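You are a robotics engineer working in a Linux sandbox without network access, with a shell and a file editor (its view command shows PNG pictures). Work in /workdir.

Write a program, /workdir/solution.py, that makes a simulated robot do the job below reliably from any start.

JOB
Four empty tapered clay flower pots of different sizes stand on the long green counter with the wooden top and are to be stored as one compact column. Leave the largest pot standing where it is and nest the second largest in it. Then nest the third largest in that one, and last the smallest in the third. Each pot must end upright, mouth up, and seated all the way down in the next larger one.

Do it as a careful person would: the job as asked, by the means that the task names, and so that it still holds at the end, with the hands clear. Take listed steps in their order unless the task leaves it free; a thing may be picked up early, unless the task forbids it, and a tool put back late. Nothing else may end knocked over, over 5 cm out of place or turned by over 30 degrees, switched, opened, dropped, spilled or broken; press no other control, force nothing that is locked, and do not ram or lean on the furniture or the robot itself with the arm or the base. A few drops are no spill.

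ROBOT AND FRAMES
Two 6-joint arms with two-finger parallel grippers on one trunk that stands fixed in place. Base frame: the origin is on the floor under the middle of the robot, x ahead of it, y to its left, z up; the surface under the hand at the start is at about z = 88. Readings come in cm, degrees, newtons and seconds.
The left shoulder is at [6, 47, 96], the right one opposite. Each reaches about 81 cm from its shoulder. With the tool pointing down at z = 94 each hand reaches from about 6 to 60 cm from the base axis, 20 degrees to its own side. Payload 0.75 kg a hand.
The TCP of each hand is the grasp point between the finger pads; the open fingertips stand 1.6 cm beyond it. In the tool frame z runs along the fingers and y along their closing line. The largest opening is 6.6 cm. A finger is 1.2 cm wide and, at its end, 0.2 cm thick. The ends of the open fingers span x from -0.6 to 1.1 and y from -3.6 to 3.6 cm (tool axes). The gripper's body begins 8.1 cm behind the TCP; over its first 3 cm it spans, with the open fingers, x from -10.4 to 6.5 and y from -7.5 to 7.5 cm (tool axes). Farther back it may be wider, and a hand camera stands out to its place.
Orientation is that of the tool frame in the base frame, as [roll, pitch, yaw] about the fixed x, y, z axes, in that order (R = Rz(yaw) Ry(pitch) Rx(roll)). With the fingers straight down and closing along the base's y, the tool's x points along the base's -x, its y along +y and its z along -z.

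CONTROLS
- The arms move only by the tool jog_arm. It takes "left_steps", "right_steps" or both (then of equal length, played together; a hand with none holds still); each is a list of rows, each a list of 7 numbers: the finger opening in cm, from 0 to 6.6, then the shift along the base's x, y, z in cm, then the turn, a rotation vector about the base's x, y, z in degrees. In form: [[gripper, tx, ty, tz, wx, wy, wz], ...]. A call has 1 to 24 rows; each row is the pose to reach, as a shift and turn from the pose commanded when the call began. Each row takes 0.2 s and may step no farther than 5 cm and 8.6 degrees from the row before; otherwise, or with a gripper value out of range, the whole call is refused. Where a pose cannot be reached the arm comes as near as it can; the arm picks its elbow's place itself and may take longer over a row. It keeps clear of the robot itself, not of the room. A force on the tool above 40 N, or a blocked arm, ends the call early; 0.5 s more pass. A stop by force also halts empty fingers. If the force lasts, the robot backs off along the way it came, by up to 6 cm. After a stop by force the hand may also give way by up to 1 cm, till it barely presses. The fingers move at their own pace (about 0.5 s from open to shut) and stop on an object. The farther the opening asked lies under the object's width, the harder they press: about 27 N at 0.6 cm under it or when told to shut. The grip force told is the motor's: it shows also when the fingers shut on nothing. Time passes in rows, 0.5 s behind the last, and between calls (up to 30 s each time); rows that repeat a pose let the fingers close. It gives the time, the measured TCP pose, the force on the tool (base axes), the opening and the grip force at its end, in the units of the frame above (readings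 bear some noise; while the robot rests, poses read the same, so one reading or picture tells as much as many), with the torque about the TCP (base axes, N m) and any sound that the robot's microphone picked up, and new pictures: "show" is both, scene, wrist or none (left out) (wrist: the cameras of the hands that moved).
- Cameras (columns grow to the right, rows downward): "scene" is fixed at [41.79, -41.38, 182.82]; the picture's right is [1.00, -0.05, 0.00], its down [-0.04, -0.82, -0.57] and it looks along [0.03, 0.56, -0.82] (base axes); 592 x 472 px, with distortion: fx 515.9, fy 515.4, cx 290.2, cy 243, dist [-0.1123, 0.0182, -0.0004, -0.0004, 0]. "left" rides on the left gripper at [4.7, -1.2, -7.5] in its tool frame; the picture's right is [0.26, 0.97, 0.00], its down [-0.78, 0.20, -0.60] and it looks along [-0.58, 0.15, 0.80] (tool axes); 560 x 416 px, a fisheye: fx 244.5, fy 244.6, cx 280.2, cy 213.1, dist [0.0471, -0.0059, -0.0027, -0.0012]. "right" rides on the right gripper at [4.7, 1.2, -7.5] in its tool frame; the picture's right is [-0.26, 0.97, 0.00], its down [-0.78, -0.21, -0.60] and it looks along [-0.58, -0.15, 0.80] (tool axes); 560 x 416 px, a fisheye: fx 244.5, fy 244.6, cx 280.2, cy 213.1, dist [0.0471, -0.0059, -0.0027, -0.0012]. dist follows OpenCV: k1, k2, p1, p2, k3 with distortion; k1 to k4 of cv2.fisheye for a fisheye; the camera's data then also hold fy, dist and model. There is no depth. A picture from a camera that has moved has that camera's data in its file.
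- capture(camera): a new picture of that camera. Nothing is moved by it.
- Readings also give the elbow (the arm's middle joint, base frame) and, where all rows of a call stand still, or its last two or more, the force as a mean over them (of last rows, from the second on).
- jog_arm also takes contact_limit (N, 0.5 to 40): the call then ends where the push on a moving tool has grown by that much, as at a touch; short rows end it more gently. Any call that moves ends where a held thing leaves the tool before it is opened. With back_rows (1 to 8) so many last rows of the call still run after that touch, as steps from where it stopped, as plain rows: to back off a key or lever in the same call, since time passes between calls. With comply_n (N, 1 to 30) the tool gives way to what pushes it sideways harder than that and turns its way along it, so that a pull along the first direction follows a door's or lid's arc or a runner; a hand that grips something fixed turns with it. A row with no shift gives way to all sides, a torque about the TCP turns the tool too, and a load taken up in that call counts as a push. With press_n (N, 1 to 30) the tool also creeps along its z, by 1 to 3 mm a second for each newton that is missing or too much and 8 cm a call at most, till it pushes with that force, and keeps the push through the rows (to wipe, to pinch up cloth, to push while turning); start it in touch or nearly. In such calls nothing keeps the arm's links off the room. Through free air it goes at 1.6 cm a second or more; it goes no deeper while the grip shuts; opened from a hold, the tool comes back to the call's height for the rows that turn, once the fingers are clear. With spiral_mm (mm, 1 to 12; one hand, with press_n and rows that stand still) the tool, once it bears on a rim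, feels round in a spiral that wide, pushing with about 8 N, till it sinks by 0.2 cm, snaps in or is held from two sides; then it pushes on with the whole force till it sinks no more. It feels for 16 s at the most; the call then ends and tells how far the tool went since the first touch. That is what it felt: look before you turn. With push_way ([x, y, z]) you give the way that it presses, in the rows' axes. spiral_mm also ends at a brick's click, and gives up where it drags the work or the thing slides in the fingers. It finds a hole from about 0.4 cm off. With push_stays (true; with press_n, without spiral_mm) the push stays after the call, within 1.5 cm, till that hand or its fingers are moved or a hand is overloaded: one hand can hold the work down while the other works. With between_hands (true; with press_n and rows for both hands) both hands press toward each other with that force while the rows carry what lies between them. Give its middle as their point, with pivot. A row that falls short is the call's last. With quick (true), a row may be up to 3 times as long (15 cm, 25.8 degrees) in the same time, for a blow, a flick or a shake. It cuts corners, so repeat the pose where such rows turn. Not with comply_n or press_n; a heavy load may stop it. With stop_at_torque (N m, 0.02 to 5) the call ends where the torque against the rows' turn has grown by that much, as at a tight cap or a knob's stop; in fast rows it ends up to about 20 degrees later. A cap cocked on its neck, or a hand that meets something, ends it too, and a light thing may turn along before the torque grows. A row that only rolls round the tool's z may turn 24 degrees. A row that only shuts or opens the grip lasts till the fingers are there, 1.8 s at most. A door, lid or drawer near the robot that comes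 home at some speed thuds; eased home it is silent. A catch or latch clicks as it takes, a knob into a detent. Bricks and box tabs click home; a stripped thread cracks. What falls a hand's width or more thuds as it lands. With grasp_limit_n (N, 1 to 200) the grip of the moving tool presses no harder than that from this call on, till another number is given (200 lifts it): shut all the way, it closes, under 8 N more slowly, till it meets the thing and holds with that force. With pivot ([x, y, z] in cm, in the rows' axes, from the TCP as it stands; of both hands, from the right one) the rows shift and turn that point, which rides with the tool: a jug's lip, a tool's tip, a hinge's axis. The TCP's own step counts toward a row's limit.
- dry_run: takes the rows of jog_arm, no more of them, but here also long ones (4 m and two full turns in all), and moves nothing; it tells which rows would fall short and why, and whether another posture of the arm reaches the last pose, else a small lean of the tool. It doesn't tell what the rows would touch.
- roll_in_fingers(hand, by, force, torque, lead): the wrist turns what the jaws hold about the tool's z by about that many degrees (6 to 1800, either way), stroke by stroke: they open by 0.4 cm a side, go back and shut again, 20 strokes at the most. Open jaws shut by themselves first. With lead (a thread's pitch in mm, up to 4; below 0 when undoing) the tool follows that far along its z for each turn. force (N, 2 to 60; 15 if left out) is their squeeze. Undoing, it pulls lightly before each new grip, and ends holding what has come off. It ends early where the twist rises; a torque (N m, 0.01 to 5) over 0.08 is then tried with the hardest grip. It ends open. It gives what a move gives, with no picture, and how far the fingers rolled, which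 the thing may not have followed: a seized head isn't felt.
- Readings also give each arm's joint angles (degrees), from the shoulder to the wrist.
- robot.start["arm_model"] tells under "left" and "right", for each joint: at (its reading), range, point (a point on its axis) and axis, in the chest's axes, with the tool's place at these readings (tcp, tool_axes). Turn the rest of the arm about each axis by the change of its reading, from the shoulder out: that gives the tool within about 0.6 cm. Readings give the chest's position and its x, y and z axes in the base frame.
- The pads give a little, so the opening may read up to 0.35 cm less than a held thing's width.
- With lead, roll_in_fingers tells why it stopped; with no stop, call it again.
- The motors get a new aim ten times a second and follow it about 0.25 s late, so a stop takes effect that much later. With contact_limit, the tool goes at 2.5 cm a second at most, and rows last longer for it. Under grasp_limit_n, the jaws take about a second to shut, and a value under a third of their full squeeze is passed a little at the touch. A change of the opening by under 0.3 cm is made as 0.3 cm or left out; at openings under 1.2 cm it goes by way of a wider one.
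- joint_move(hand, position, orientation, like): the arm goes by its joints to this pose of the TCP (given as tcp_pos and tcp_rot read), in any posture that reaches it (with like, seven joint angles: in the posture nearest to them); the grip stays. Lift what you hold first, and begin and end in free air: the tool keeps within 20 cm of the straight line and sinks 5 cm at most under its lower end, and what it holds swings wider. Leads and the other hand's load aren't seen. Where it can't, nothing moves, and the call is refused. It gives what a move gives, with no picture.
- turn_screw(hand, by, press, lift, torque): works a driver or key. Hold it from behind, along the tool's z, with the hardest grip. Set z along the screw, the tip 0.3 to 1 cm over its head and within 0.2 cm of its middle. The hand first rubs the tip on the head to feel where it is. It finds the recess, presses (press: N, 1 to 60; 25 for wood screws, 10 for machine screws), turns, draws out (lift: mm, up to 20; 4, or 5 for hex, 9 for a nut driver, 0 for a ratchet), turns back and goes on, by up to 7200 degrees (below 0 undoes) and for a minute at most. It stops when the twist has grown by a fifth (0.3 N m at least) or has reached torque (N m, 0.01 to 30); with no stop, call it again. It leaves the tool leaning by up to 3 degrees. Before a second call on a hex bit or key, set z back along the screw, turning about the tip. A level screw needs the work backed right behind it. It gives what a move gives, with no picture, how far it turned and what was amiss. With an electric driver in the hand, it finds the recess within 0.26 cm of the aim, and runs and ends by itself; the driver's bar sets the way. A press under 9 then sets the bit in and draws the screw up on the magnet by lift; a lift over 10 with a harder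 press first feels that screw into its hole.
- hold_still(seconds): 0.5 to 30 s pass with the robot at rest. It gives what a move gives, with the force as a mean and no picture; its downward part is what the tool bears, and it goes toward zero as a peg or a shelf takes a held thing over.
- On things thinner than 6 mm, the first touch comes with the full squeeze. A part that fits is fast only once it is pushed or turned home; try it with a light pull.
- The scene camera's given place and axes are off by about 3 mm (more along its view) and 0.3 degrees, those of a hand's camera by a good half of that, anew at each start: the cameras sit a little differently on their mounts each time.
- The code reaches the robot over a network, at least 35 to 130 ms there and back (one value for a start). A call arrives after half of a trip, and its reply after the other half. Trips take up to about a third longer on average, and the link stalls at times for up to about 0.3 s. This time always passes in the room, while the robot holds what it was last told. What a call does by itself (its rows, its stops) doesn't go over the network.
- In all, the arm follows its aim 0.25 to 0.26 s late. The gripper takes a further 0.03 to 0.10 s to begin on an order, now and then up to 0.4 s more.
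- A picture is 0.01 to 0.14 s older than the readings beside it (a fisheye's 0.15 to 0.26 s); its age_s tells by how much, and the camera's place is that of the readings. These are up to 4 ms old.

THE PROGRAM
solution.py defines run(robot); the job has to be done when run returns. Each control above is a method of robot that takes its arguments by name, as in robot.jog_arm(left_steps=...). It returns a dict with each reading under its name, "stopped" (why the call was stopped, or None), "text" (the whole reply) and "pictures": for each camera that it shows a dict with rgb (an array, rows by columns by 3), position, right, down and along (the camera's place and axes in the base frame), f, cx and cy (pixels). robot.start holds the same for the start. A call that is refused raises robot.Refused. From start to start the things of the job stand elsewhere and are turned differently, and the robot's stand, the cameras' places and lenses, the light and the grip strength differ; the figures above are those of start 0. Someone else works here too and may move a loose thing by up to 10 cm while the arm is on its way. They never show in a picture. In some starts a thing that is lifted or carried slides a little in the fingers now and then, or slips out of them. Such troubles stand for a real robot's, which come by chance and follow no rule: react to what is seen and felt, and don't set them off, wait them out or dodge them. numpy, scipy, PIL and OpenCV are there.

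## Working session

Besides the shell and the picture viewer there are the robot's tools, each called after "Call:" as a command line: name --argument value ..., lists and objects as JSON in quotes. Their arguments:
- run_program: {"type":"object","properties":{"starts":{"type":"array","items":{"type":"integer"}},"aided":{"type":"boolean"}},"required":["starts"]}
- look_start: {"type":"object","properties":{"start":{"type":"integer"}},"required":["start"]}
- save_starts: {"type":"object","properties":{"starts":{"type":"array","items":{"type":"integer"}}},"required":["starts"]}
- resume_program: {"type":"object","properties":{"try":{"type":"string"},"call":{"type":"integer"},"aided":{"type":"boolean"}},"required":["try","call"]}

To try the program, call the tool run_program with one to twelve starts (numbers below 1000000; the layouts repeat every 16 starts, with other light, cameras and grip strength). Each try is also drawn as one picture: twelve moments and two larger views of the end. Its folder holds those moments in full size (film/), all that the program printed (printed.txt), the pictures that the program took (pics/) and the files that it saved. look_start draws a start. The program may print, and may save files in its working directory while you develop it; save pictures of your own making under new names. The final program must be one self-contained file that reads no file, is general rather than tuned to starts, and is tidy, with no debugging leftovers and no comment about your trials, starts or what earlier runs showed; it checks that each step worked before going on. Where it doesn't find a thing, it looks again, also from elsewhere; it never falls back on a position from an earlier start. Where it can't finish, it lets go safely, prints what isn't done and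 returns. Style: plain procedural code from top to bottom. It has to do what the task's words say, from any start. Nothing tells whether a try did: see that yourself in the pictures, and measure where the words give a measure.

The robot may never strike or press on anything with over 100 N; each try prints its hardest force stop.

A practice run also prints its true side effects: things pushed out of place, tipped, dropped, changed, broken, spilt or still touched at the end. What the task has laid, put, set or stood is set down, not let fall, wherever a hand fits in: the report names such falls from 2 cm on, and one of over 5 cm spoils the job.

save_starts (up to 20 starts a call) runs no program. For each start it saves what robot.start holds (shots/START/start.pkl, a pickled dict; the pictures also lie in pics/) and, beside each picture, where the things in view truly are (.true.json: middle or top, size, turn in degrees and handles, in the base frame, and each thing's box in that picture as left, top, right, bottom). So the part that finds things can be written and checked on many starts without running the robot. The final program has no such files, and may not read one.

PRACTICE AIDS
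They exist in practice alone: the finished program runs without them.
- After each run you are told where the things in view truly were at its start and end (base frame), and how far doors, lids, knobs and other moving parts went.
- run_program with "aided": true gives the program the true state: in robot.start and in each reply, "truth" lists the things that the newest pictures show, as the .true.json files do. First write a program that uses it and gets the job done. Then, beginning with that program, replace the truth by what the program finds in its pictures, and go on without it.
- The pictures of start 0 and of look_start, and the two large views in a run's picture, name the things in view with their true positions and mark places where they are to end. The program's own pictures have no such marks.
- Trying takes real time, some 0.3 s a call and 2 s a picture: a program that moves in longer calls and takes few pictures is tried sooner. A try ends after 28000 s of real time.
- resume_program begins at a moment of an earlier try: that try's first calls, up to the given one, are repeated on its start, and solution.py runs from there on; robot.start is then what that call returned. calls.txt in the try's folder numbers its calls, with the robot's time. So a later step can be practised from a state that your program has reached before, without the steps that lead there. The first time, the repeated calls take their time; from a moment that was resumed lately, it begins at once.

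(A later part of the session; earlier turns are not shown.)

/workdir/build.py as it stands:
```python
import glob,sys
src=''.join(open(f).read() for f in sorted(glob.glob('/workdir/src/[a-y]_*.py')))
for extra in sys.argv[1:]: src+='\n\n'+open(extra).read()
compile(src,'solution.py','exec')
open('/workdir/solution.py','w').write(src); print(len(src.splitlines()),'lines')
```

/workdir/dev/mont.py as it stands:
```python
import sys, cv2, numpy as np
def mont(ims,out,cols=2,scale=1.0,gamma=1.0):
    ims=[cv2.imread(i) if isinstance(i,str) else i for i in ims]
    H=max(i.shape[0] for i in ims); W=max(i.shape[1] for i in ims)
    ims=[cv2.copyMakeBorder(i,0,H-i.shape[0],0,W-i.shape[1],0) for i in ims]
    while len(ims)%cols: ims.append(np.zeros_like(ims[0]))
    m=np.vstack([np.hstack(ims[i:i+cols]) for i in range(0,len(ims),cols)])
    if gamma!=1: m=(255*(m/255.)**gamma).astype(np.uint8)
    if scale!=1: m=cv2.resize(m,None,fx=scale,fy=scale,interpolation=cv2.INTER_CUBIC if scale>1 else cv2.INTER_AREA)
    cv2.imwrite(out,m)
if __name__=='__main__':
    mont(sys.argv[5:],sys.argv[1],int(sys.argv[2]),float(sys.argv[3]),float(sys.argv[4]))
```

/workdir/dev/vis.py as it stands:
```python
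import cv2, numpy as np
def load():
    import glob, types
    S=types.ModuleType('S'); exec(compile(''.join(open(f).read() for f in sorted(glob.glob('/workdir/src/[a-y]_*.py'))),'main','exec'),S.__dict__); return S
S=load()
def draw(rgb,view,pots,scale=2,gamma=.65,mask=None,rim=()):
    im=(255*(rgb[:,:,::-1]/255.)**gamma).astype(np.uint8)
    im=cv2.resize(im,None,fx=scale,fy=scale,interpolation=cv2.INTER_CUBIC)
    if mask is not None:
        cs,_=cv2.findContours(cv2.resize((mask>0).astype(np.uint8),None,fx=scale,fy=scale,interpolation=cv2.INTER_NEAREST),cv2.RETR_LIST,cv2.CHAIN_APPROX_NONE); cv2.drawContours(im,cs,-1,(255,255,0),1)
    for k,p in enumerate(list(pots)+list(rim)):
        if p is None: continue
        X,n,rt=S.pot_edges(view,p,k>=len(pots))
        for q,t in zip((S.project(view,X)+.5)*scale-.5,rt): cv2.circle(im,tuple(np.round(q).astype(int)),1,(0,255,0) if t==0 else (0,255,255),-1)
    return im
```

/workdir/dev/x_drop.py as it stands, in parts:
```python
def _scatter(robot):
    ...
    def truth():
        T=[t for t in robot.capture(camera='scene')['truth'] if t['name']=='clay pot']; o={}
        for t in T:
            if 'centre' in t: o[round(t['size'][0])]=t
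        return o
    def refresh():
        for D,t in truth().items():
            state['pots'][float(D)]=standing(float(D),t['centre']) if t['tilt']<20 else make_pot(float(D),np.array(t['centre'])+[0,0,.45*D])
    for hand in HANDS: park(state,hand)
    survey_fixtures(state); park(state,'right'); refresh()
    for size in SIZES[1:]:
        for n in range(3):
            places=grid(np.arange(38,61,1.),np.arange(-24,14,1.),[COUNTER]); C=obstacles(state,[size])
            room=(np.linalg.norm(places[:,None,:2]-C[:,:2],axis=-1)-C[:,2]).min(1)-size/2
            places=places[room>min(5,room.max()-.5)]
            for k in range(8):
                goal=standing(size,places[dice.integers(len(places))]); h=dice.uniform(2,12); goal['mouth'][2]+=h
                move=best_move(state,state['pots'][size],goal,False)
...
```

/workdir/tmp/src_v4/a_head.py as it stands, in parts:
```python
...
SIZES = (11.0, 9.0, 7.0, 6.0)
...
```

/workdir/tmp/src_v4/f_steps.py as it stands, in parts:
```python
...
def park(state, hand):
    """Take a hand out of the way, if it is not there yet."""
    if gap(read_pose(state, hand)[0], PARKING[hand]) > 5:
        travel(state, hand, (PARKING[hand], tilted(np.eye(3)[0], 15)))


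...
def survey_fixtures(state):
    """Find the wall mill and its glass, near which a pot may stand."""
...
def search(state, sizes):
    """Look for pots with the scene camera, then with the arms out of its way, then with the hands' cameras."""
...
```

Call:
run_program --starts '[1,3,6,8,9,12,13]' --aided true

```text
start 1: the program ran to its end; ended at 37 s after 24 calls; force stops 0; side effects: clay pot is still touched; picture: runs/025_start1/film.png
truly, at the start (base frame, cm): clay pot middle [29.2, -0.5, 92.0], turned 57.0 degrees; clay pot top [50.3, -6.0, 88.5], turned 122.0 degrees; clay pot middle [55.9, -26.6, 91.1], turned -19.0 degrees; clay pot top [29.2, -0.5, 88.5], turned 57.0 degrees; clay pot middle [36.6, -26.7, 90.7], turned 53.0 degrees; clay pot top [55.9, -26.6, 88.5], turned -19.0 degrees; batter jug middle [36.9, 39.8, 93.0], turned 30.0 degrees; waffle iron lid middle [47.8, 67.0, 98.0], turned to -0.0 degrees (shut 0.0, open 105.0); coffee mill crank middle [65.5, -33.8, 109.5], turned to 0.0 degrees (shut 0.0, open 360.0); waffle iron middle [49.5, 67.0, 92.7], turned -90.0 degrees; clay pot middle [50.3, -6.0, 92.9], turned 122.0 degrees; cream jug middle [62.6, 32.6, 94.0], turned 10.0 degrees
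truly, at the end (base frame, cm): clay pot middle [29.3, 0.0, 93.9], turned 53.0 degrees; clay pot top [50.3, -6.0, 88.5], turned 122.0 degrees; clay pot middle [55.9, -26.6, 91.1], turned -19.0 degrees; clay pot top [29.3, 0.0, 90.4], turned 53.0 degrees; clay pot middle [36.6, -26.7, 90.7], turned 53.0 degrees; clay pot top [55.9, -26.6, 88.5], turned -19.0 degrees; clay pot middle [50.3, -6.0, 92.9], turned 122.0 degrees; kettle lid middle [55.1, -68.5, 109.5], turned to -0.0 degrees (shut 0.0, open 82.0); kettle switch middle [45.3, -73.7, 91.8], turned to 0.0 degrees (shut 0.0, open 14.0); batter jug middle [36.9, 39.8, 93.0], turned 30.0 degrees; kettle middle [55.0, -71.3, 99.4], turned -90.0 degrees; slice of bread middle [32.4, -78.0, 88.7]; coffee mill crank middle [65.5, -33.8, 109.5], turned to 0.0 degrees (shut 0.0, open 360.0); kettle base middle [55.0, -68.2, 89.1], turned -90.0 degrees; cream jug middle [62.6, 32.6, 94.0], turned 10.0 degrees
truly, parts that move: waffle iron lid turns from 0 (shut) to 105 (open) degrees: -0 at the start, -0 to -0 on the way, -0 at the end; coffee mill crank turns from 0 (shut) to 360 (open) degrees: 0 at the start, 0 to 0 on the way, 0 at the end; kettle lid turns from 0 (shut) to 82 (open) degrees: -0 at the start, -0 to -0 on the way, -0 at the end; kettle switch turns from 0 (shut) to 14 (open) degrees: 0 at the start, 0 to 0 on the way, 0 at the end; Bougies drawer slides from 0 (shut) to 409 (open) mm: 0 at the start, 0 to 0 on the way, 0 at the end; Bouchons drawer slides from 0 (shut) to 409 (open) mm: 0 at the start, 0 to 0 on the way, 0 at the end
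^^^^^^^^^^^
  File "solution.py", line 1102, in _scatter
    if not pick(state,move): refresh(); continue
           ~~~~^^^^^^^^^^^^
  File "solution.py", line 1157, in _w
    o=g(*a,**k); m=show(o,*a,**k)
  File "solution.py", line 982, in pick
    follow(state, hand, hand_view(state, hand))
    ~~~~~~^^^^^^^^^^^^^^^^^^^^^^^^^^^^^^^^^^^^^
  File "solution.py", line 1157, in _w
    o=g(*a,**k); m=show(o,*a,**k)
  File "solution.py", line 851, in follow
    mask = open_against(view, expected, state["pots"][LARGEST])
                                        ~~~~~~~~~~~~~^^^^^^^^^
KeyError: 11.0

start 3: the program ran to its end; ended at 40 s after 24 calls; force stops 0; side effects: clay pot is still touched; picture: runs/025_start3/film.png
truly, at the start (base frame, cm): clay pot middle [33.1, 22.0, 92.0], turned 67.0 degrees; clay pot middle [58.7, -25.7, 91.1], turned -40.0 degrees; clay pot top [33.1, 22.0, 88.5], turned 67.0 degrees; clay pot middle [32.8, -5.9, 90.7], turned -20.0 degrees; clay pot top [58.7, -25.7, 88.5], turned -40.0 degrees; clay pot middle [48.1, -1.5, 92.9], turned -179.0 degrees; coffee mill crank middle [65.6, -23.8, 109.5], turned to 0.0 degrees (shut 0.0, open 360.0)
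truly, at the end (base frame, cm): clay pot middle [33.1, 22.2, 94.2], turned 66.0 degrees; clay pot top [48.1, -1.5, 88.5], turned -179.0 degrees; clay pot middle [58.7, -25.7, 91.1], turned -40.0 degrees; clay pot top [33.1, 22.1, 90.7], turned 66.0 degrees; clay pot middle [32.8, -5.9, 90.7], turned -20.0 degrees; batter jug middle [36.9, 49.8, 93.0], turned 30.0 degrees; kettle lid middle [55.1, -58.5, 109.5], turned to -0.0 degrees (shut 0.0, open 82.0); clay pot middle [48.1, -1.5, 92.9], turned -179.0 degrees; kettle switch middle [45.4, -63.7, 91.8], turned to 0.0 degrees (shut 0.0, open 14.0); slice of bread middle [32.4, -68.0, 88.7]; cream jug middle [62.6, 42.6, 94.0], turned 10.0 degrees; kettle middle [55.0, -61.3, 99.4], turned -90.0 degrees; kettle base middle [55.0, -58.2, 89.1], turned -90.0 degrees; slice of bread middle [32.4, -83.0, 88.7]; coffee mill crank middle [65.6, -23.8, 109.5], turned to 0.0 degrees (shut 0.0, open 360.0)
truly, parts that move: coffee mill crank turns from 0 (shut) to 360 (open) degrees: 0 at the start, 0 to 0 on the way, 0 at the end; waffle iron lid turns from 0 (shut) to 105 (open) degrees: -0 at the start, -0 to -0 on the way, -0 at the end; kettle lid turns from 0 (shut) to 82 (open) degrees: -0 at the start, -0 to -0 on the way, -0 at the end; kettle switch turns from 0 (shut) to 14 (open) degrees: 0 at the start, 0 to 0 on the way, 0 at the end; Bougies drawer slides from 0 (shut) to 409 (open) mm: 0 at the start, 0 to 0 on the way, 0 at the end; Bouchons drawer slides from 0 (shut) to 409 (open) mm: 0 at the start, 0 to 0 on the way, 0 at the end; Serviettes drawer slides from 0 (shut) to 409 (open) mm: 0 at the start, 0 to 0 on the way, 0 at the end
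^^^^^^^^^^^
  File "solution.py", line 1102, in _scatter
    if not pick(state,move): refresh(); continue
           ~~~~^^^^^^^^^^^^
  File "solution.py", line 1157, in _w
    o=g(*a,**k); m=show(o,*a,**k)
  File "solution.py", line 982, in pick
    follow(state, hand, hand_view(state, hand))
    ~~~~~~^^^^^^^^^^^^^^^^^^^^^^^^^^^^^^^^^^^^^
  File "solution.py", line 1157, in _w
    o=g(*a,**k); m=show(o,*a,**k)
  File "solution.py", line 851, in follow
    mask = open_against(view, expected, state["pots"][LARGEST])
                                        ~~~~~~~~~~~~~^^^^^^^^^
KeyError: 11.0

start 6: the program ran to its end; ended at 35 s after 21 calls; force stops 0; side effects: clay pot is still touched; picture: runs/025_start6/film.png
truly, at the start (base frame, cm): clay pot middle [33.6, 0.7, 92.0], turned 96.0 degrees; clay pot middle [64.3, -35.3, 91.1], turned -152.0 degrees; clay pot top [33.6, 0.7, 88.5], turned 96.0 degrees; clay pot middle [49.3, -19.8, 90.7], turned 27.0 degrees; clay pot top [64.3, -35.3, 88.5], turned -152.0 degrees; batter jug middle [41.9, 44.8, 93.0], turned 30.0 degrees; waffle iron lid middle [52.8, 72.0, 98.0], turned to -0.0 degrees (shut 0.0, open 105.0); coffee mill crank middle [70.5, -28.8, 109.5], turned to 0.0 degrees (shut 0.0, open 360.0); waffle iron middle [54.5, 72.0, 92.7], turned -90.0 degrees; clay pot middle [59.2, -5.1, 92.9], turned 173.0 degrees
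truly, at the end (base frame, cm): clay pot middle [33.1, 0.3, 93.7], turned 92.0 degrees; clay pot top [59.2, -5.1, 88.5], turned 173.0 degrees; clay pot middle [64.3, -35.3, 91.1], turned -152.0 degrees; clay pot top [33.1, 0.3, 90.2], turned 92.0 degrees; clay pot middle [49.3, -19.8, 90.7], turned 27.0 degrees; clay pot top [64.3, -35.3, 88.5], turned -152.0 degrees; clay pot middle [59.2, -5.1, 92.9], turned 173.0 degrees; kettle lid middle [60.1, -63.5, 109.5], turned to -0.0 degrees (shut 0.0, open 82.0); slice of bread middle [37.4, -73.0, 88.7]; kettle switch middle [50.3, -68.7, 91.8], turned to 0.0 degrees (shut 0.0, open 14.0); kettle middle [60.0, -66.3, 99.4], turned -90.0 degrees; kettle base middle [60.0, -63.2, 89.1], turned -90.0 degrees; Bougies drawer middle [54.2, -30.0, 75.6], slid to 0.0 (shut 0.0, open 40.9)
truly, parts that move: waffle iron lid turns from 0 (shut) to 105 (open) degrees: -0 at the start, -0 to -0 on the way, -0 at the end; coffee mill crank turns from 0 (shut) to 360 (open) degrees: 0 at the start, 0 to 0 on the way, 0 at the end; kettle lid turns from 0 (shut) to 82 (open) degrees: -0 at the start, -0 to -0 on the way, -0 at the end; kettle switch turns from 0 (shut) to 14 (open) degrees: 0 at the start, 0 to 0 on the way, 0 at the end; Bougies drawer slides from 0 (shut) to 409 (open) mm: 0 at the start, 0 to 0 on the way, 0 at the end
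^^^^^^^^^^^
  File "solution.py", line 1102, in _scatter
    if not pick(state,move): refresh(); continue
           ~~~~^^^^^^^^^^^^
  File "solution.py", line 1157, in _w
    o=g(*a,**k); m=show(o,*a,**k)
  File "solution.py", line 982, in pick
    follow(state, hand, hand_view(state, hand))
    ~~~~~~^^^^^^^^^^^^^^^^^^^^^^^^^^^^^^^^^^^^^
  File "solution.py", line 1157, in _w
    o=g(*a,**k); m=show(o,*a,**k)
  File "solution.py", line 851, in follow
    mask = open_against(view, expected, state["pots"][LARGEST])
                                        ~~~~~~~~~~~~~^^^^^^^^^
KeyError: 11.0

start 8: the program ran to its end; ended at 39 s after 24 calls; force stops 0; side effects: clay pot is still touched; picture: runs/025_start8/film.png
truly, at the start (base frame, cm): clay pot middle [32.8, 4.8, 92.0], turned -7.0 degrees; clay pot top [46.6, -5.0, 88.5], turned 82.0 degrees; clay pot middle [50.2, -28.8, 91.1], turned 179.0 degrees; clay pot top [32.8, 4.8, 88.5], turned -7.0 degrees; clay pot middle [36.1, -31.2, 90.7], turned -96.0 degrees; clay pot top [50.2, -28.8, 88.5], turned 179.0 degrees; batter jug middle [36.9, 39.8, 93.0], turned 30.0 degrees; waffle iron lid middle [47.8, 67.0, 98.0], turned to -0.0 degrees (shut 0.0, open 105.0); waffle iron middle [49.5, 67.0, 92.7], turned -90.0 degrees; coffee mill crank middle [65.6, -33.8, 109.5], turned to 0.0 degrees (shut 0.0, open 360.0); clay pot middle [46.6, -5.0, 92.9], turned 82.0 degrees; cream jug middle [62.6, 32.6, 94.0], turned 10.0 degrees
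truly, at the end (base frame, cm): clay pot middle [33.2, 4.8, 94.0], turned -9.0 degrees; clay pot top [46.6, -5.0, 88.5], turned 82.0 degrees; clay pot middle [50.2, -28.8, 91.1], turned 179.0 degrees; clay pot top [33.2, 4.9, 90.5], turned -9.0 degrees; clay pot middle [36.1, -31.2, 90.7], turned -96.0 degrees; clay pot middle [46.6, -5.0, 92.9], turned 82.0 degrees; batter jug middle [36.9, 39.8, 93.0], turned 30.0 degrees; waffle iron lid middle [47.8, 67.0, 98.0], turned to -0.0 degrees (shut 0.0, open 105.0); Bouchons drawer middle [49.2, 25.0, 75.6], slid to 0.0 (shut 0.0, open 40.9); waffle iron middle [49.5, 67.0, 92.7], turned -90.0 degrees; cream jug middle [62.6, 32.6, 94.0], turned 10.0 degrees; Serviettes drawer middle [49.1, 25.0, 63.7], slid to 0.0 (shut 0.0, open 40.9)
truly, parts that move: waffle iron lid turns from 0 (shut) to 105 (open) degrees: -0 at the start, -0 to -0 on the way, -0 at the end; coffee mill crank turns from 0 (shut) to 360 (open) degrees: 0 at the start, 0 to 0 on the way, 0 at the end; Bougies drawer slides from 0 (shut) to 409 (open) mm: 0 at the start, 0 to 0 on the way, 0 at the end; kettle lid turns from 0 (shut) to 82 (open) degrees: -0 at the start, -0 to -0 on the way, -0 at the end; Bouchons drawer slides from 0 (shut) to 409 (open) mm: 0 at the start, 0 to 0 on the way, 0 at the end; Serviettes drawer slides from 0 (shut) to 409 (open) mm: 0 at the start, 0 to 0 on the way, 0 at the end
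^^^^^^^^^^^
  File "solution.py", line 1102, in _scatter
    if not pick(state,move): refresh(); continue
           ~~~~^^^^^^^^^^^^
  File "solution.py", line 1157, in _w
    o=g(*a,**k); m=show(o,*a,**k)
  File "solution.py", line 982, in pick
    follow(state, hand, hand_view(state, hand))
    ~~~~~~^^^^^^^^^^^^^^^^^^^^^^^^^^^^^^^^^^^^^
  File "solution.py", line 1157, in _w
    o=g(*a,**k); m=show(o,*a,**k)
  File "solution.py", line 851, in follow
    mask = open_against(view, expected, state["pots"][LARGEST])
                                        ~~~~~~~~~~~~~^^^^^^^^^
KeyError: 11.0

start 9: the program ran to its end; ended at 44 s after 24 calls; force stops 0; side effects: clay pot is still touched; picture: runs/025_start9/film.png
truly, at the start (base frame, cm): clay pot middle [28.4, 22.9, 92.0], turned -5.0 degrees; clay pot middle [59.9, -18.3, 91.1], turned 87.0 degrees; clay pot top [28.4, 22.9, 88.5], turned -5.0 degrees; clay pot middle [36.5, -1.6, 90.7], turned 126.0 degrees; clay pot top [59.9, -18.3, 88.5], turned 87.0 degrees; clay pot middle [54.0, 6.4, 92.9], turned -35.0 degrees; coffee mill crank middle [65.5, -13.8, 109.5], turned to 0.0 degrees (shut 0.0, open 360.0)
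truly, at the end (base frame, cm): clay pot middle [28.3, 23.0, 93.9], turned -6.0 degrees; clay pot top [54.0, 6.4, 88.5], turned -35.0 degrees; clay pot middle [59.9, -18.3, 91.1], turned 87.0 degrees; clay pot top [28.3, 23.0, 90.4], turned -6.0 degrees; clay pot middle [36.5, -1.6, 90.7], turned 126.0 degrees; clay pot top [59.9, -18.3, 88.5], turned 87.0 degrees; kettle lid middle [55.1, -48.5, 109.5], turned to -0.0 degrees (shut 0.0, open 82.0); slice of bread middle [32.4, -58.0, 88.7]; kettle switch middle [45.3, -53.7, 91.8], turned to 0.0 degrees (shut 0.0, open 14.0); clay pot middle [54.0, 6.4, 92.9], turned -35.0 degrees; kettle middle [55.0, -51.3, 99.4], turned -90.0 degrees; slice of bread middle [32.4, -73.0, 88.7]; kettle base middle [55.0, -48.2, 89.1], turned -90.0 degrees; Bouchons drawer middle [49.2, 45.0, 75.6], slid to 0.0 (shut 0.0, open 40.9); batter jug middle [36.9, 59.8, 93.0], turned 30.0 degrees
truly, parts that move: coffee mill crank turns from 0 (shut) to 360 (open) degrees: 0 at the start, 0 to 0 on the way, 0 at the end; Bouchons drawer slides from 0 (shut) to 409 (open) mm: 0 at the start, 0 to 0 on the way, 0 at the end; kettle lid turns from 0 (shut) to 82 (open) degrees: -0 at the start, -0 to -0 on the way, -0 at the end; Bougies drawer slides from 0 (shut) to 409 (open) mm: 0 at the start, 0 to 0 on the way, 0 at the end; kettle switch turns from 0 (shut) to 14 (open) degrees: 0 at the start, 0 to 0 on the way, 0 at the end
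^^^^^^^^^^^
  File "solution.py", line 1102, in _scatter
    if not pick(state,move): refresh(); continue
           ~~~~^^^^^^^^^^^^
  File "solution.py", line 1157, in _w
    o=g(*a,**k); m=show(o,*a,**k)
  File "solution.py", line 982, in pick
    follow(state, hand, hand_view(state, hand))
    ~~~~~~^^^^^^^^^^^^^^^^^^^^^^^^^^^^^^^^^^^^^
  File "solution.py", line 1157, in _w
    o=g(*a,**k); m=show(o,*a,**k)
  File "solution.py", line 851, in follow
    mask = open_against(view, expected, state["pots"][LARGEST])
                                        ~~~~~~~~~~~~~^^^^^^^^^
KeyError: 11.0

start 12: the program ran to its end; ended at 34 s after 21 calls; force stops 0; side effects: clay pot is still touched; picture: runs/025_start12/film.png
truly, at the start (base frame, cm): clay pot middle [29.8, 20.4, 92.0], turned 89.0 degrees; clay pot top [45.0, 6.1, 88.5], turned 110.0 degrees; clay pot middle [49.5, -16.7, 91.1], turned -134.0 degrees; clay pot top [29.8, 20.4, 88.5], turned 89.0 degrees; clay pot middle [28.7, -6.3, 90.7], turned -138.0 degrees; kettle lid middle [55.1, -58.5, 109.5], turned to -0.0 degrees (shut 0.0, open 82.0); clay pot middle [45.0, 6.1, 92.9], turned 110.0 degrees; kettle switch middle [45.3, -63.7, 91.8], turned to 0.0 degrees (shut 0.0, open 14.0); slice of bread middle [32.4, -68.0, 88.7]; kettle middle [55.0, -61.3, 99.4], turned -90.0 degrees; kettle base middle [55.0, -58.2, 89.1], turned -90.0 degrees; coffee mill crank middle [65.5, -23.8, 109.5], turned to 0.0 degrees (shut 0.0, open 360.0); slice of bread middle [32.4, -83.0, 88.7]
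truly, at the end (base frame, cm): clay pot middle [30.1, 20.1, 93.8], turned 91.0 degrees; clay pot top [45.0, 6.1, 88.5], turned 110.0 degrees; clay pot middle [49.5, -16.7, 91.1], turned -134.0 degrees; clay pot top [30.0, 20.1, 90.2], turned 91.0 degrees; clay pot middle [28.7, -6.3, 90.7], turned -138.0 degrees; clay pot top [49.5, -16.7, 88.5], turned -134.0 degrees; clay pot middle [45.0, 6.1, 92.9], turned 110.0 degrees; kettle lid middle [55.1, -58.5, 109.5], turned to -0.0 degrees (shut 0.0, open 82.0); kettle switch middle [45.3, -63.7, 91.8], turned to 0.0 degrees (shut 0.0, open 14.0); slice of bread middle [32.4, -68.0, 88.7]; kettle middle [55.0, -61.3, 99.4], turned -90.0 degrees; cream jug middle [62.6, 42.6, 94.0], turned 10.0 degrees; kettle base middle [55.0, -58.2, 89.1], turned -90.0 degrees; slice of bread middle [32.4, -83.0, 88.7]; coffee mill crank middle [65.5, -23.8, 109.5], turned to 0.0 degrees (shut 0.0, open 360.0)
truly, parts that move: kettle lid turns from 0 (shut) to 82 (open) degrees: -0 at the start, -0 to -0 on the way, -0 at the end; kettle switch turns from 0 (shut) to 14 (open) degrees: 0 at the start, 0 to 0 on the way, 0 at the end; coffee mill crank turns from 0 (shut) to 360 (open) degrees: 0 at the start, 0 to 0 on the way, 0 at the end; waffle iron lid turns from 0 (shut) to 105 (open) degrees: -0 at the start, -0 to -0 on the way, -0 at the end; Bouchons drawer slides from 0 (shut) to 409 (open) mm: 0 at the start, 0 to 0 on the way, 0 at the end; Bougies drawer slides from 0 (shut) to 409 (open) mm: 0 at the start, 0 to 0 on the way, 0 at the end; Serviettes drawer slides from 0 (shut) to 409 (open) mm: 0 at the start, 0 to 0 on the way, 0 at the end
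^^^^^^^^^^^
  File "solution.py", line 1102, in _scatter
    if not pick(state,move): refresh(); continue
           ~~~~^^^^^^^^^^^^
  File "solution.py", line 1157, in _w
    o=g(*a,**k); m=show(o,*a,**k)
  File "solution.py", line 982, in pick
    follow(state, hand, hand_view(state, hand))
    ~~~~~~^^^^^^^^^^^^^^^^^^^^^^^^^^^^^^^^^^^^^
  File "solution.py", line 1157, in _w
    o=g(*a,**k); m=show(o,*a,**k)
  File "solution.py", line 851, in follow
    mask = open_against(view, expected, state["pots"][LARGEST])
                                        ~~~~~~~~~~~~~^^^^^^^^^
KeyError: 11.0

start 13: the program ran to its end; ended at 283 s after 169 calls; force stops 0; side effects: clay pot tipped; clay pot tipped; clay pot tipped; picture: runs/025_start13/film.png
truly, at the start (base frame, cm): clay pot middle [29.4, 4.8, 92.0], turned 1.0 degrees; clay pot middle [56.4, -30.0, 91.1], turned 97.0 degrees; clay pot top [29.4, 4.8, 88.5], turned 1.0 degrees; clay pot middle [39.9, -38.2, 90.7], turned -70.0 degrees; clay pot top [56.4, -30.0, 88.5], turned 97.0 degrees; waffle iron lid middle [47.8, 57.0, 98.0], turned to -0.0 degrees (shut 0.0, open 105.0); batter jug middle [36.9, 29.8, 93.0], turned 30.0 degrees; clay pot middle [48.3, -14.5, 92.9], turned 15.0 degrees; waffle iron middle [49.5, 57.0, 92.7], turned -90.0 degrees; coffee mill crank middle [65.5, -43.8, 109.5], turned to 0.0 degrees (shut 0.0, open 360.0)
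truly, at the end (base frame, cm): clay pot middle [52.1, 5.7, 91.6], turned 65.0 degrees; clay pot middle [33.6, 10.2, 90.8], turned 128.0 degrees; clay pot top [48.6, 5.7, 90.8], turned 65.0 degrees; clay pot middle [55.9, -22.2, 90.4], turned -95.0 degrees; clay pot top [36.1, 10.8, 90.2], turned 128.0 degrees; clay pot middle [48.3, -14.5, 92.9], turned 15.0 degrees; waffle iron lid middle [47.8, 57.0, 98.0], turned to -0.0 degrees (shut 0.0, open 105.0); batter jug middle [36.9, 29.8, 93.0], turned 30.0 degrees; coffee mill crank middle [65.5, -43.8, 109.5], turned to 0.0 degrees (shut 0.0, open 360.0); waffle iron middle [49.5, 57.0, 92.7], turned -90.0 degrees; grounds glass middle [69.1, -40.0, 92.3], turned -90.0 degrees; Bougies drawer middle [49.2, -45.0, 75.6], slid to 0.0 (shut 0.0, open 40.9)
truly, parts that move: waffle iron lid turns from 0 (shut) to 105 (open) degrees: -0 at the start, -0 to -0 on the way, -0 at the end; coffee mill crank turns from 0 (shut) to 360 (open) degrees: 0 at the start, 0 to 0 on the way, 0 at the end; kettle lid turns from 0 (shut) to 82 (open) degrees: -0 at the start, -0 to -0 on the way, -0 at the end; Bougies drawer slides from 0 (shut) to 409 (open) mm: 0 at the start, 0 to 0 on the way, 0 at the end; Bouchons drawer slides from 0 (shut) to 409 (open) mm: 0 at the start, 0 to 0 on the way, 0 at the end; Serviettes drawer slides from 0 (shut) to 409 (open) mm: 0 at the start, 0 to 0 on the way, 0 at the end; waffle iron switch turns from 0 (shut) to 48 (open) degrees: 0 at the start, 0 to 0 on the way, 0 at the end
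9 h4 t78 d7; 7 h6 t0 d0; 7 h13 t0 d0; 7 h4 t78 d5; 6 h5 t0 d0; 6 h9 t78 d4; calls 154
```

```bash
cd /workdir && python - <<'E'
s=open('dev/x_drop.py').read()
s=s.replace("survey_fixtures(state); park(state,'right'); refresh()","search(state,SIZES); survey_fixtures(state); park(state,'right'); refresh()")
s=s.replace("T=[t for t in robot.capture(camera='scene')['truth'] if t['name']=='clay pot']; o={}","T=[t for c in ('scene','left','right') for t in robot.capture(camera=c)['truth'] if t['name']=='clay pot']; o={}")
open('dev/x_drop.py','w').write(s)
E
python build.py dev/x_drop.py dev/x_debug.py
```

```text
1193 lines
```

Call:
run_program --starts '[8]' --aided true

```text
start 8: the program ran to its end; ended at 361 s after 275 calls; force stops 0; side effects: clay pot tipped; picture: runs/026_start8/film.png
truly, at the start (base frame, cm): clay pot middle [32.8, 4.8, 92.0], turned -7.0 degrees; clay pot top [46.6, -5.0, 88.5], turned 82.0 degrees; clay pot middle [50.2, -28.8, 91.1], turned 179.0 degrees; clay pot top [32.8, 4.8, 88.5], turned -7.0 degrees; clay pot middle [36.1, -31.2, 90.7], turned -96.0 degrees; clay pot top [50.2, -28.8, 88.5], turned 179.0 degrees; batter jug middle [36.9, 39.8, 93.0], turned 30.0 degrees; waffle iron lid middle [47.8, 67.0, 98.0], turned to -0.0 degrees (shut 0.0, open 105.0); waffle iron middle [49.5, 67.0, 92.7], turned -90.0 degrees; coffee mill crank middle [65.6, -33.8, 109.5], turned to 0.0 degrees (shut 0.0, open 360.0); clay pot middle [46.6, -5.0, 92.9], turned 82.0 degrees; cream jug middle [62.6, 32.6, 94.0], turned 10.0 degrees
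truly, at the end (base frame, cm): clay pot middle [37.9, 8.3, 92.0], turned 12.0 degrees; clay pot top [46.6, -5.0, 88.5], turned 82.0 degrees; clay pot middle [61.9, -19.3, 90.8], turned -95.0 degrees; clay pot top [37.9, 8.3, 88.5], turned 12.0 degrees; clay pot middle [38.6, -19.7, 90.7], turned -71.0 degrees; clay pot top [59.5, -20.2, 90.2], turned -95.0 degrees; batter jug middle [36.9, 39.8, 93.0], turned 30.0 degrees; coffee mill crank middle [65.6, -33.8, 109.5], turned to 0.0 degrees (shut 0.0, open 360.0); clay pot middle [46.6, -5.0, 92.9], turned 82.0 degrees; waffle iron lid middle [47.8, 67.0, 98.0], turned to -0.0 degrees (shut 0.0, open 105.0); grounds glass middle [69.7, -30.0, 92.3], turned -90.0 degrees; waffle iron middle [49.5, 67.0, 92.7], turned -90.0 degrees; Bougies drawer middle [49.2, -35.0, 75.6], slid to 0.0 (shut 0.0, open 40.9); kettle lid middle [55.1, -68.5, 109.5], turned to -0.0 degrees (shut 0.0, open 82.0); cream jug middle [62.6, 32.6, 94.0], turned 10.0 degrees
truly, parts that move: waffle iron lid turns from 0 (shut) to 105 (open) degrees: -0 at the start, -0 to -0 on the way, -0 at the end; coffee mill crank turns from 0 (shut) to 360 (open) degrees: 0 at the start, 0 to 0 on the way, 0 at the end; Bougies drawer slides from 0 (shut) to 409 (open) mm: 0 at the start, 0 to 0 on the way, 0 at the end; kettle lid turns from 0 (shut) to 82 (open) degrees: -0 at the start, -0 to -0 on the way, -0 at the end; kettle switch turns from 0 (shut) to 14 (open) degrees: 0 at the start, 0 to 0 on the way, 0 at the end; Bouchons drawer slides from 0 (shut) to 409 (open) mm: 0 at the start, 0 to 0 on the way, 0 at the end; Serviettes drawer slides from 0 (shut) to 409 (open) mm: 0 at the start, 0 to 0 on the way, 0 at the end; Moules drawer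 slides from 0 (shut) to 409 (open) mm: 0 at the start, 0 to 0 on the way, 0 at the end
9 h8 t0 d0; 9 h9 t0 d0; 9 h7 t0 d0; 7 h5 t0 d0; 7 h10 t0 d0; 7 h5 t78 d6; 6 h11 t0 d0; 6 h3 t0 d0; 6 h5 t0 d0; calls 262
```

```bash
cd /workdir && cat dev/lg.py | head -50; grep -n " view " runs/025_start13/trace.txt | tail -4 | cut -c1-200; python dev/lg.py c2 025_start13 $(grep " view " runs/025_start13/trace.txt | tail -4 | awk '{print $3}')
```

```text
import pickle,cv2,numpy as np,sys
from vis import S,draw
from mont import mont
def load(run):
    L=pickle.load(open(f'/workdir/runs/{run}/log.pkl','rb')); return L
def view(L,i):
    e=L[i]; shot=dict(e[2]); shot['rgb']=cv2.imdecode(shot['rgb'],1); v=S.make_view(shot,*e[3]); v['rgb']=shot['rgb']; v['truth']=e[4]; v['args']=e[3]; v['where']=e[5]; return v
def fits(L,i): return [e for e in L if e[0]=='fit' and e[1]==i]
def mask(v,e): return np.unpackbits(e[5])[:v['open'].size].reshape(v['open'].shape).astype(np.float32)
def show(v,F,label,scale=1.2):
    im=draw(v['rgb'],v,[f for f,r in F if not r],scale,rim=[f for f,r in F if r],mask=v['open'] if v['args'] else None)
    if v['args']: im=im[:int(340*scale),int(50*scale):int(510*scale)]
    im=im.copy(); cv2.putText(im,label,(5,18),0,.55,(255,255,255),2); return im
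if __name__=='__main__':
    o=[]; sc=1.2; cols=3
    for a in sys.argv[1:]:
        if a.startswith('x'): sc=float(a[1:])
        elif a.startswith('c'): cols=int(a[1:])
        elif '_' in a: L=load(a); run=a
        else:
            v=view(L,int(a)); F=fits(L,int(a))
            o.append(show(v,[(e[7],e[6]) for e in F],f"{run[4:]} {a} "+' '.join(f"{e[7]['size']:.0f}:{e[7]['match']:.2f}" for e in F),sc))
    mont(o,'/workdir/tmp/a.png',cols)
98:#155 view 241 scene_view<run<<module>   11:[48.3 -14.5 92.9]t0y15 9:[52.1 5.7 91.6]t78y65 7:[33.6 10.2 90.8]t78y128 6:[55.9 -22.2 90.4]t78y-95
99:#158 view 245 hand_view<look_from<run tcp [30.2 -24.4 117.8] open 6.58  11:[48.3 -14.5 92.9]t0y15 9:[52.1 5.7 91.6]t78y65 7:[33.6 10.2 90.8]t78y128 6:[55.9 -22.2 90.4]t78y-95
100:#163 view 253 hand_view<look_from<run tcp [29.9 15.0 118.2] open 6.6  11:[48.3 -14.5 92.9]t0y15 9:[52.1 5.7 91.6]t78y65 7:[33.6 10.2 90.8]t78y128 6:[55.9 -22.2 90.4]t78y-95
101:#168 view 261 hand_view<look_from<run tcp [42.1 -28.0 113.5] open 6.58  11:[48.3 -14.5 92.9]t0y15 9:[52.1 5.7 91.6]t78y65 7:[33.6 10.2 90.8]t78y128 6:[55.9 -22.2 90.4]t78y-95
```

View /workdir/tmp/a.png

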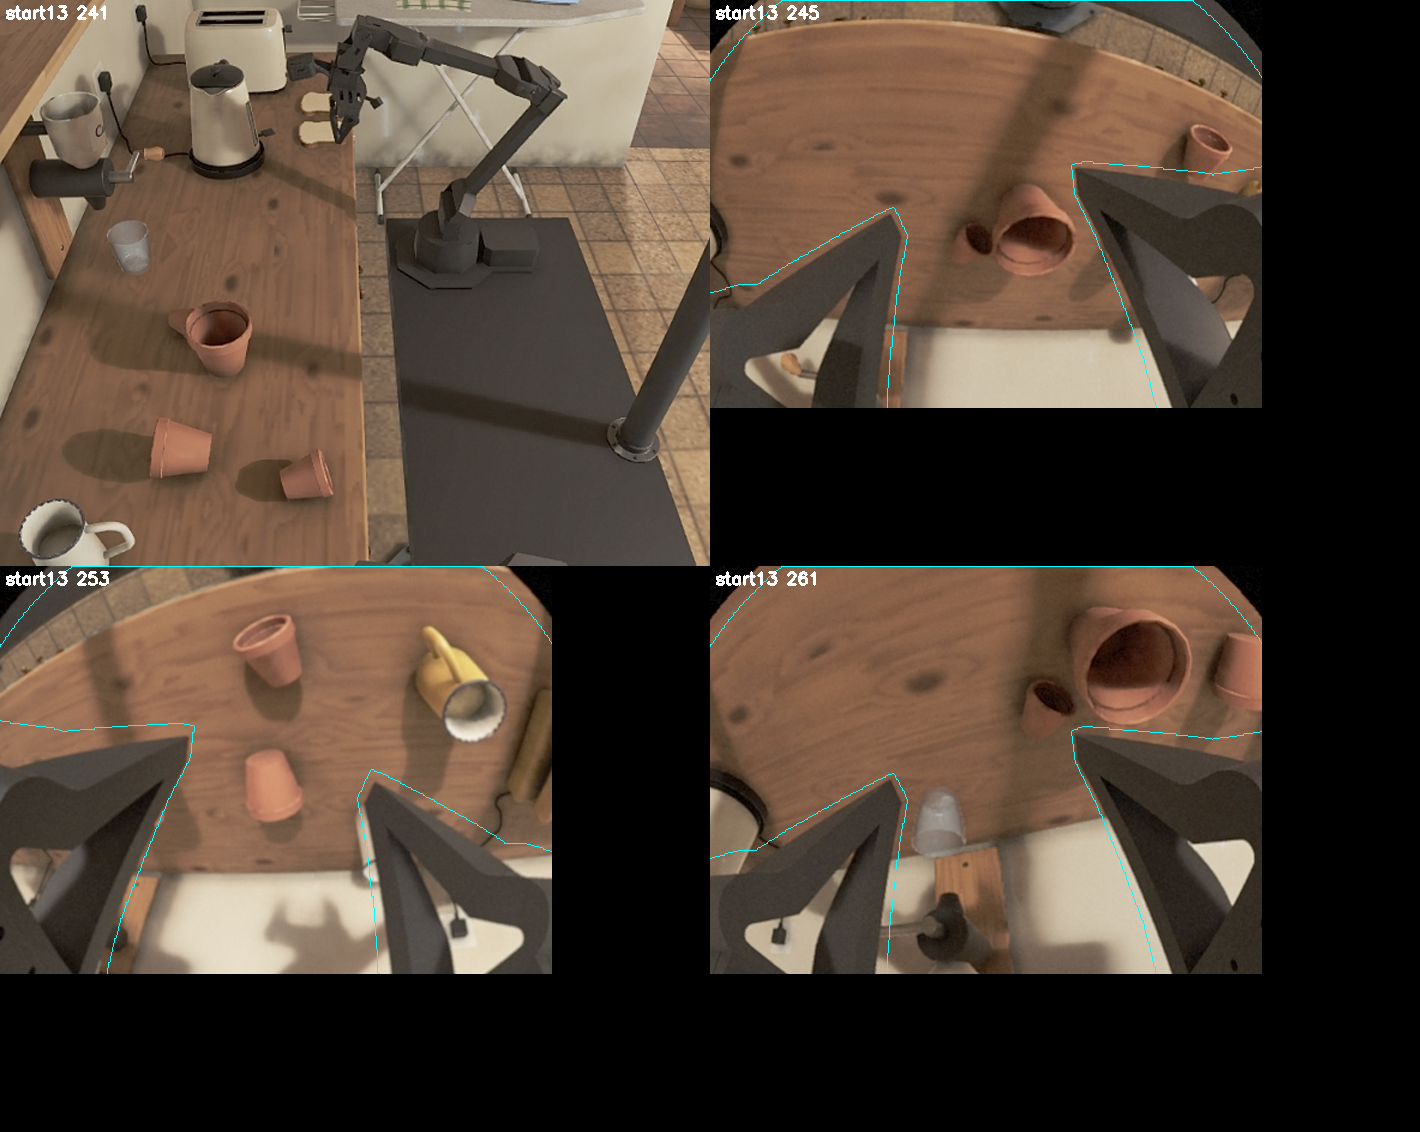

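```bash
cd /workdir && python - <<'E'
import pickle
L=pickle.load(open('runs/025_start13/log.pkl','rb'))
for t in L[241][4]:
    if t['name']=='clay pot': print(t)
E
cat dev/ed.py; cat dev/vis.py | head -30; ls dev
```

```text
{'name': 'clay pot', 'centre': [52.1, 5.7, 91.6], 'size': [9.0, 9.0, 8.1], 'yaw': 65.0, 'tilt': 78, 'foot_top_z': [85.0, 98.1]}
{'name': 'clay pot', 'centre': [33.6, 10.2, 90.8], 'size': [7.0, 7.0, 6.3], 'yaw': 128.0, 'tilt': 78, 'foot_top_z': [85.6, 95.9]}
{'name': 'clay pot', 'top': [48.6, 5.7, 90.8], 'size': [3.7, 3.7], 'yaw': 65.0}
{'name': 'clay pot', 'centre': [55.9, -22.2, 90.4], 'size': [6.0, 6.0, 5.4], 'yaw': -95.0, 'tilt': 78, 'foot_top_z': [86.0, 94.8]}
{'name': 'clay pot', 'top': [36.1, 10.8, 90.2], 'size': [2.7, 2.7], 'yaw': 128.0}
{'name': 'clay pot', 'centre': [48.3, -14.5, 92.9], 'size': [11.0, 11.0, 9.9], 'yaw': 15.0, 'tilt': 0, 'foot_top_z': [88.0, 97.9]}
def sub(p,*pairs):
    p='/workdir/'+p; s=open(p).read()
    for a,b in pairs:
        assert s.count(a)>=1,a
        s=s.replace(a,b)
    open(p,'w').write(s)
import cv2, numpy as np
def load():
    import glob, types
    S=types.ModuleType('S'); exec(compile(''.join(open(f).read() for f in sorted(glob.glob('/workdir/src/[a-y]_*.py'))),'main','exec'),S.__dict__); return S
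S=load()
def draw(rgb,view,pots,scale=2,gamma=.65,mask=None,rim=()):
    im=(255*(rgb[:,:,::-1]/255.)**gamma).astype(np.uint8)
    im=cv2.resize(im,None,fx=scale,fy=scale,interpolation=cv2.INTER_CUBIC)
    if mask is not None:
        cs,_=cv2.findContours(cv2.resize((mask>0).astype(np.uint8),None,fx=scale,fy=scale,interpolation=cv2.INTER_NEAREST),cv2.RETR_LIST,cv2.CHAIN_APPROX_NONE); cv2.drawContours(im,cs,-1,(255,255,0),1)
    for k,p in enumerate(list(pots)+list(rim)):
        if p is None: continue
        X,n,rt=S.pot_edges(view,p,k>=len(pots))
        for q,t in zip((S.project(view,X)+.5)*scale-.5,rt): cv2.circle(im,tuple(np.round(q).astype(int)),1,(0,255,0) if t==0 else (0,255,255),-1)
    return im
calib.py
calib2.py
calls.py
col.py
cols.py
cz.py
data.py
depth.py
ed.py
explore_lib.py
geo.py
kin.py
lg.py
mk_deep.py
mont.py
polar.py
prof.py
raw.py
rect.py
seg.sh
sm.py
t_col.py
t_cover.py
t_cv.py
t_drive.py
t_harm.py
t_harm2.py
t_held.py
t_lag.py
t_m.py
t_mill.py
t_mill2.py
t_mill3.py
t_miss.py
t_phase.py
t_pinch.py
t_plan.py
t_pol.py
t_scan.py
t_scan2.py
t_scene.py
t_seat.py
t_slide.py
t_tau.py
t_tau2.py
t_tilt.py
t_tr.py
t_tr2.py
t_w.py
t_wall.py
tr.sh
track.py
vis.py
x_debug.py
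x_deep.py
x_deep2.py
x_depth.py
x_drop.py
x_feel.py
x_inside.py
x_mill.py
x_noop.py
x_touch.py
x_wall.py
zoom.py
```

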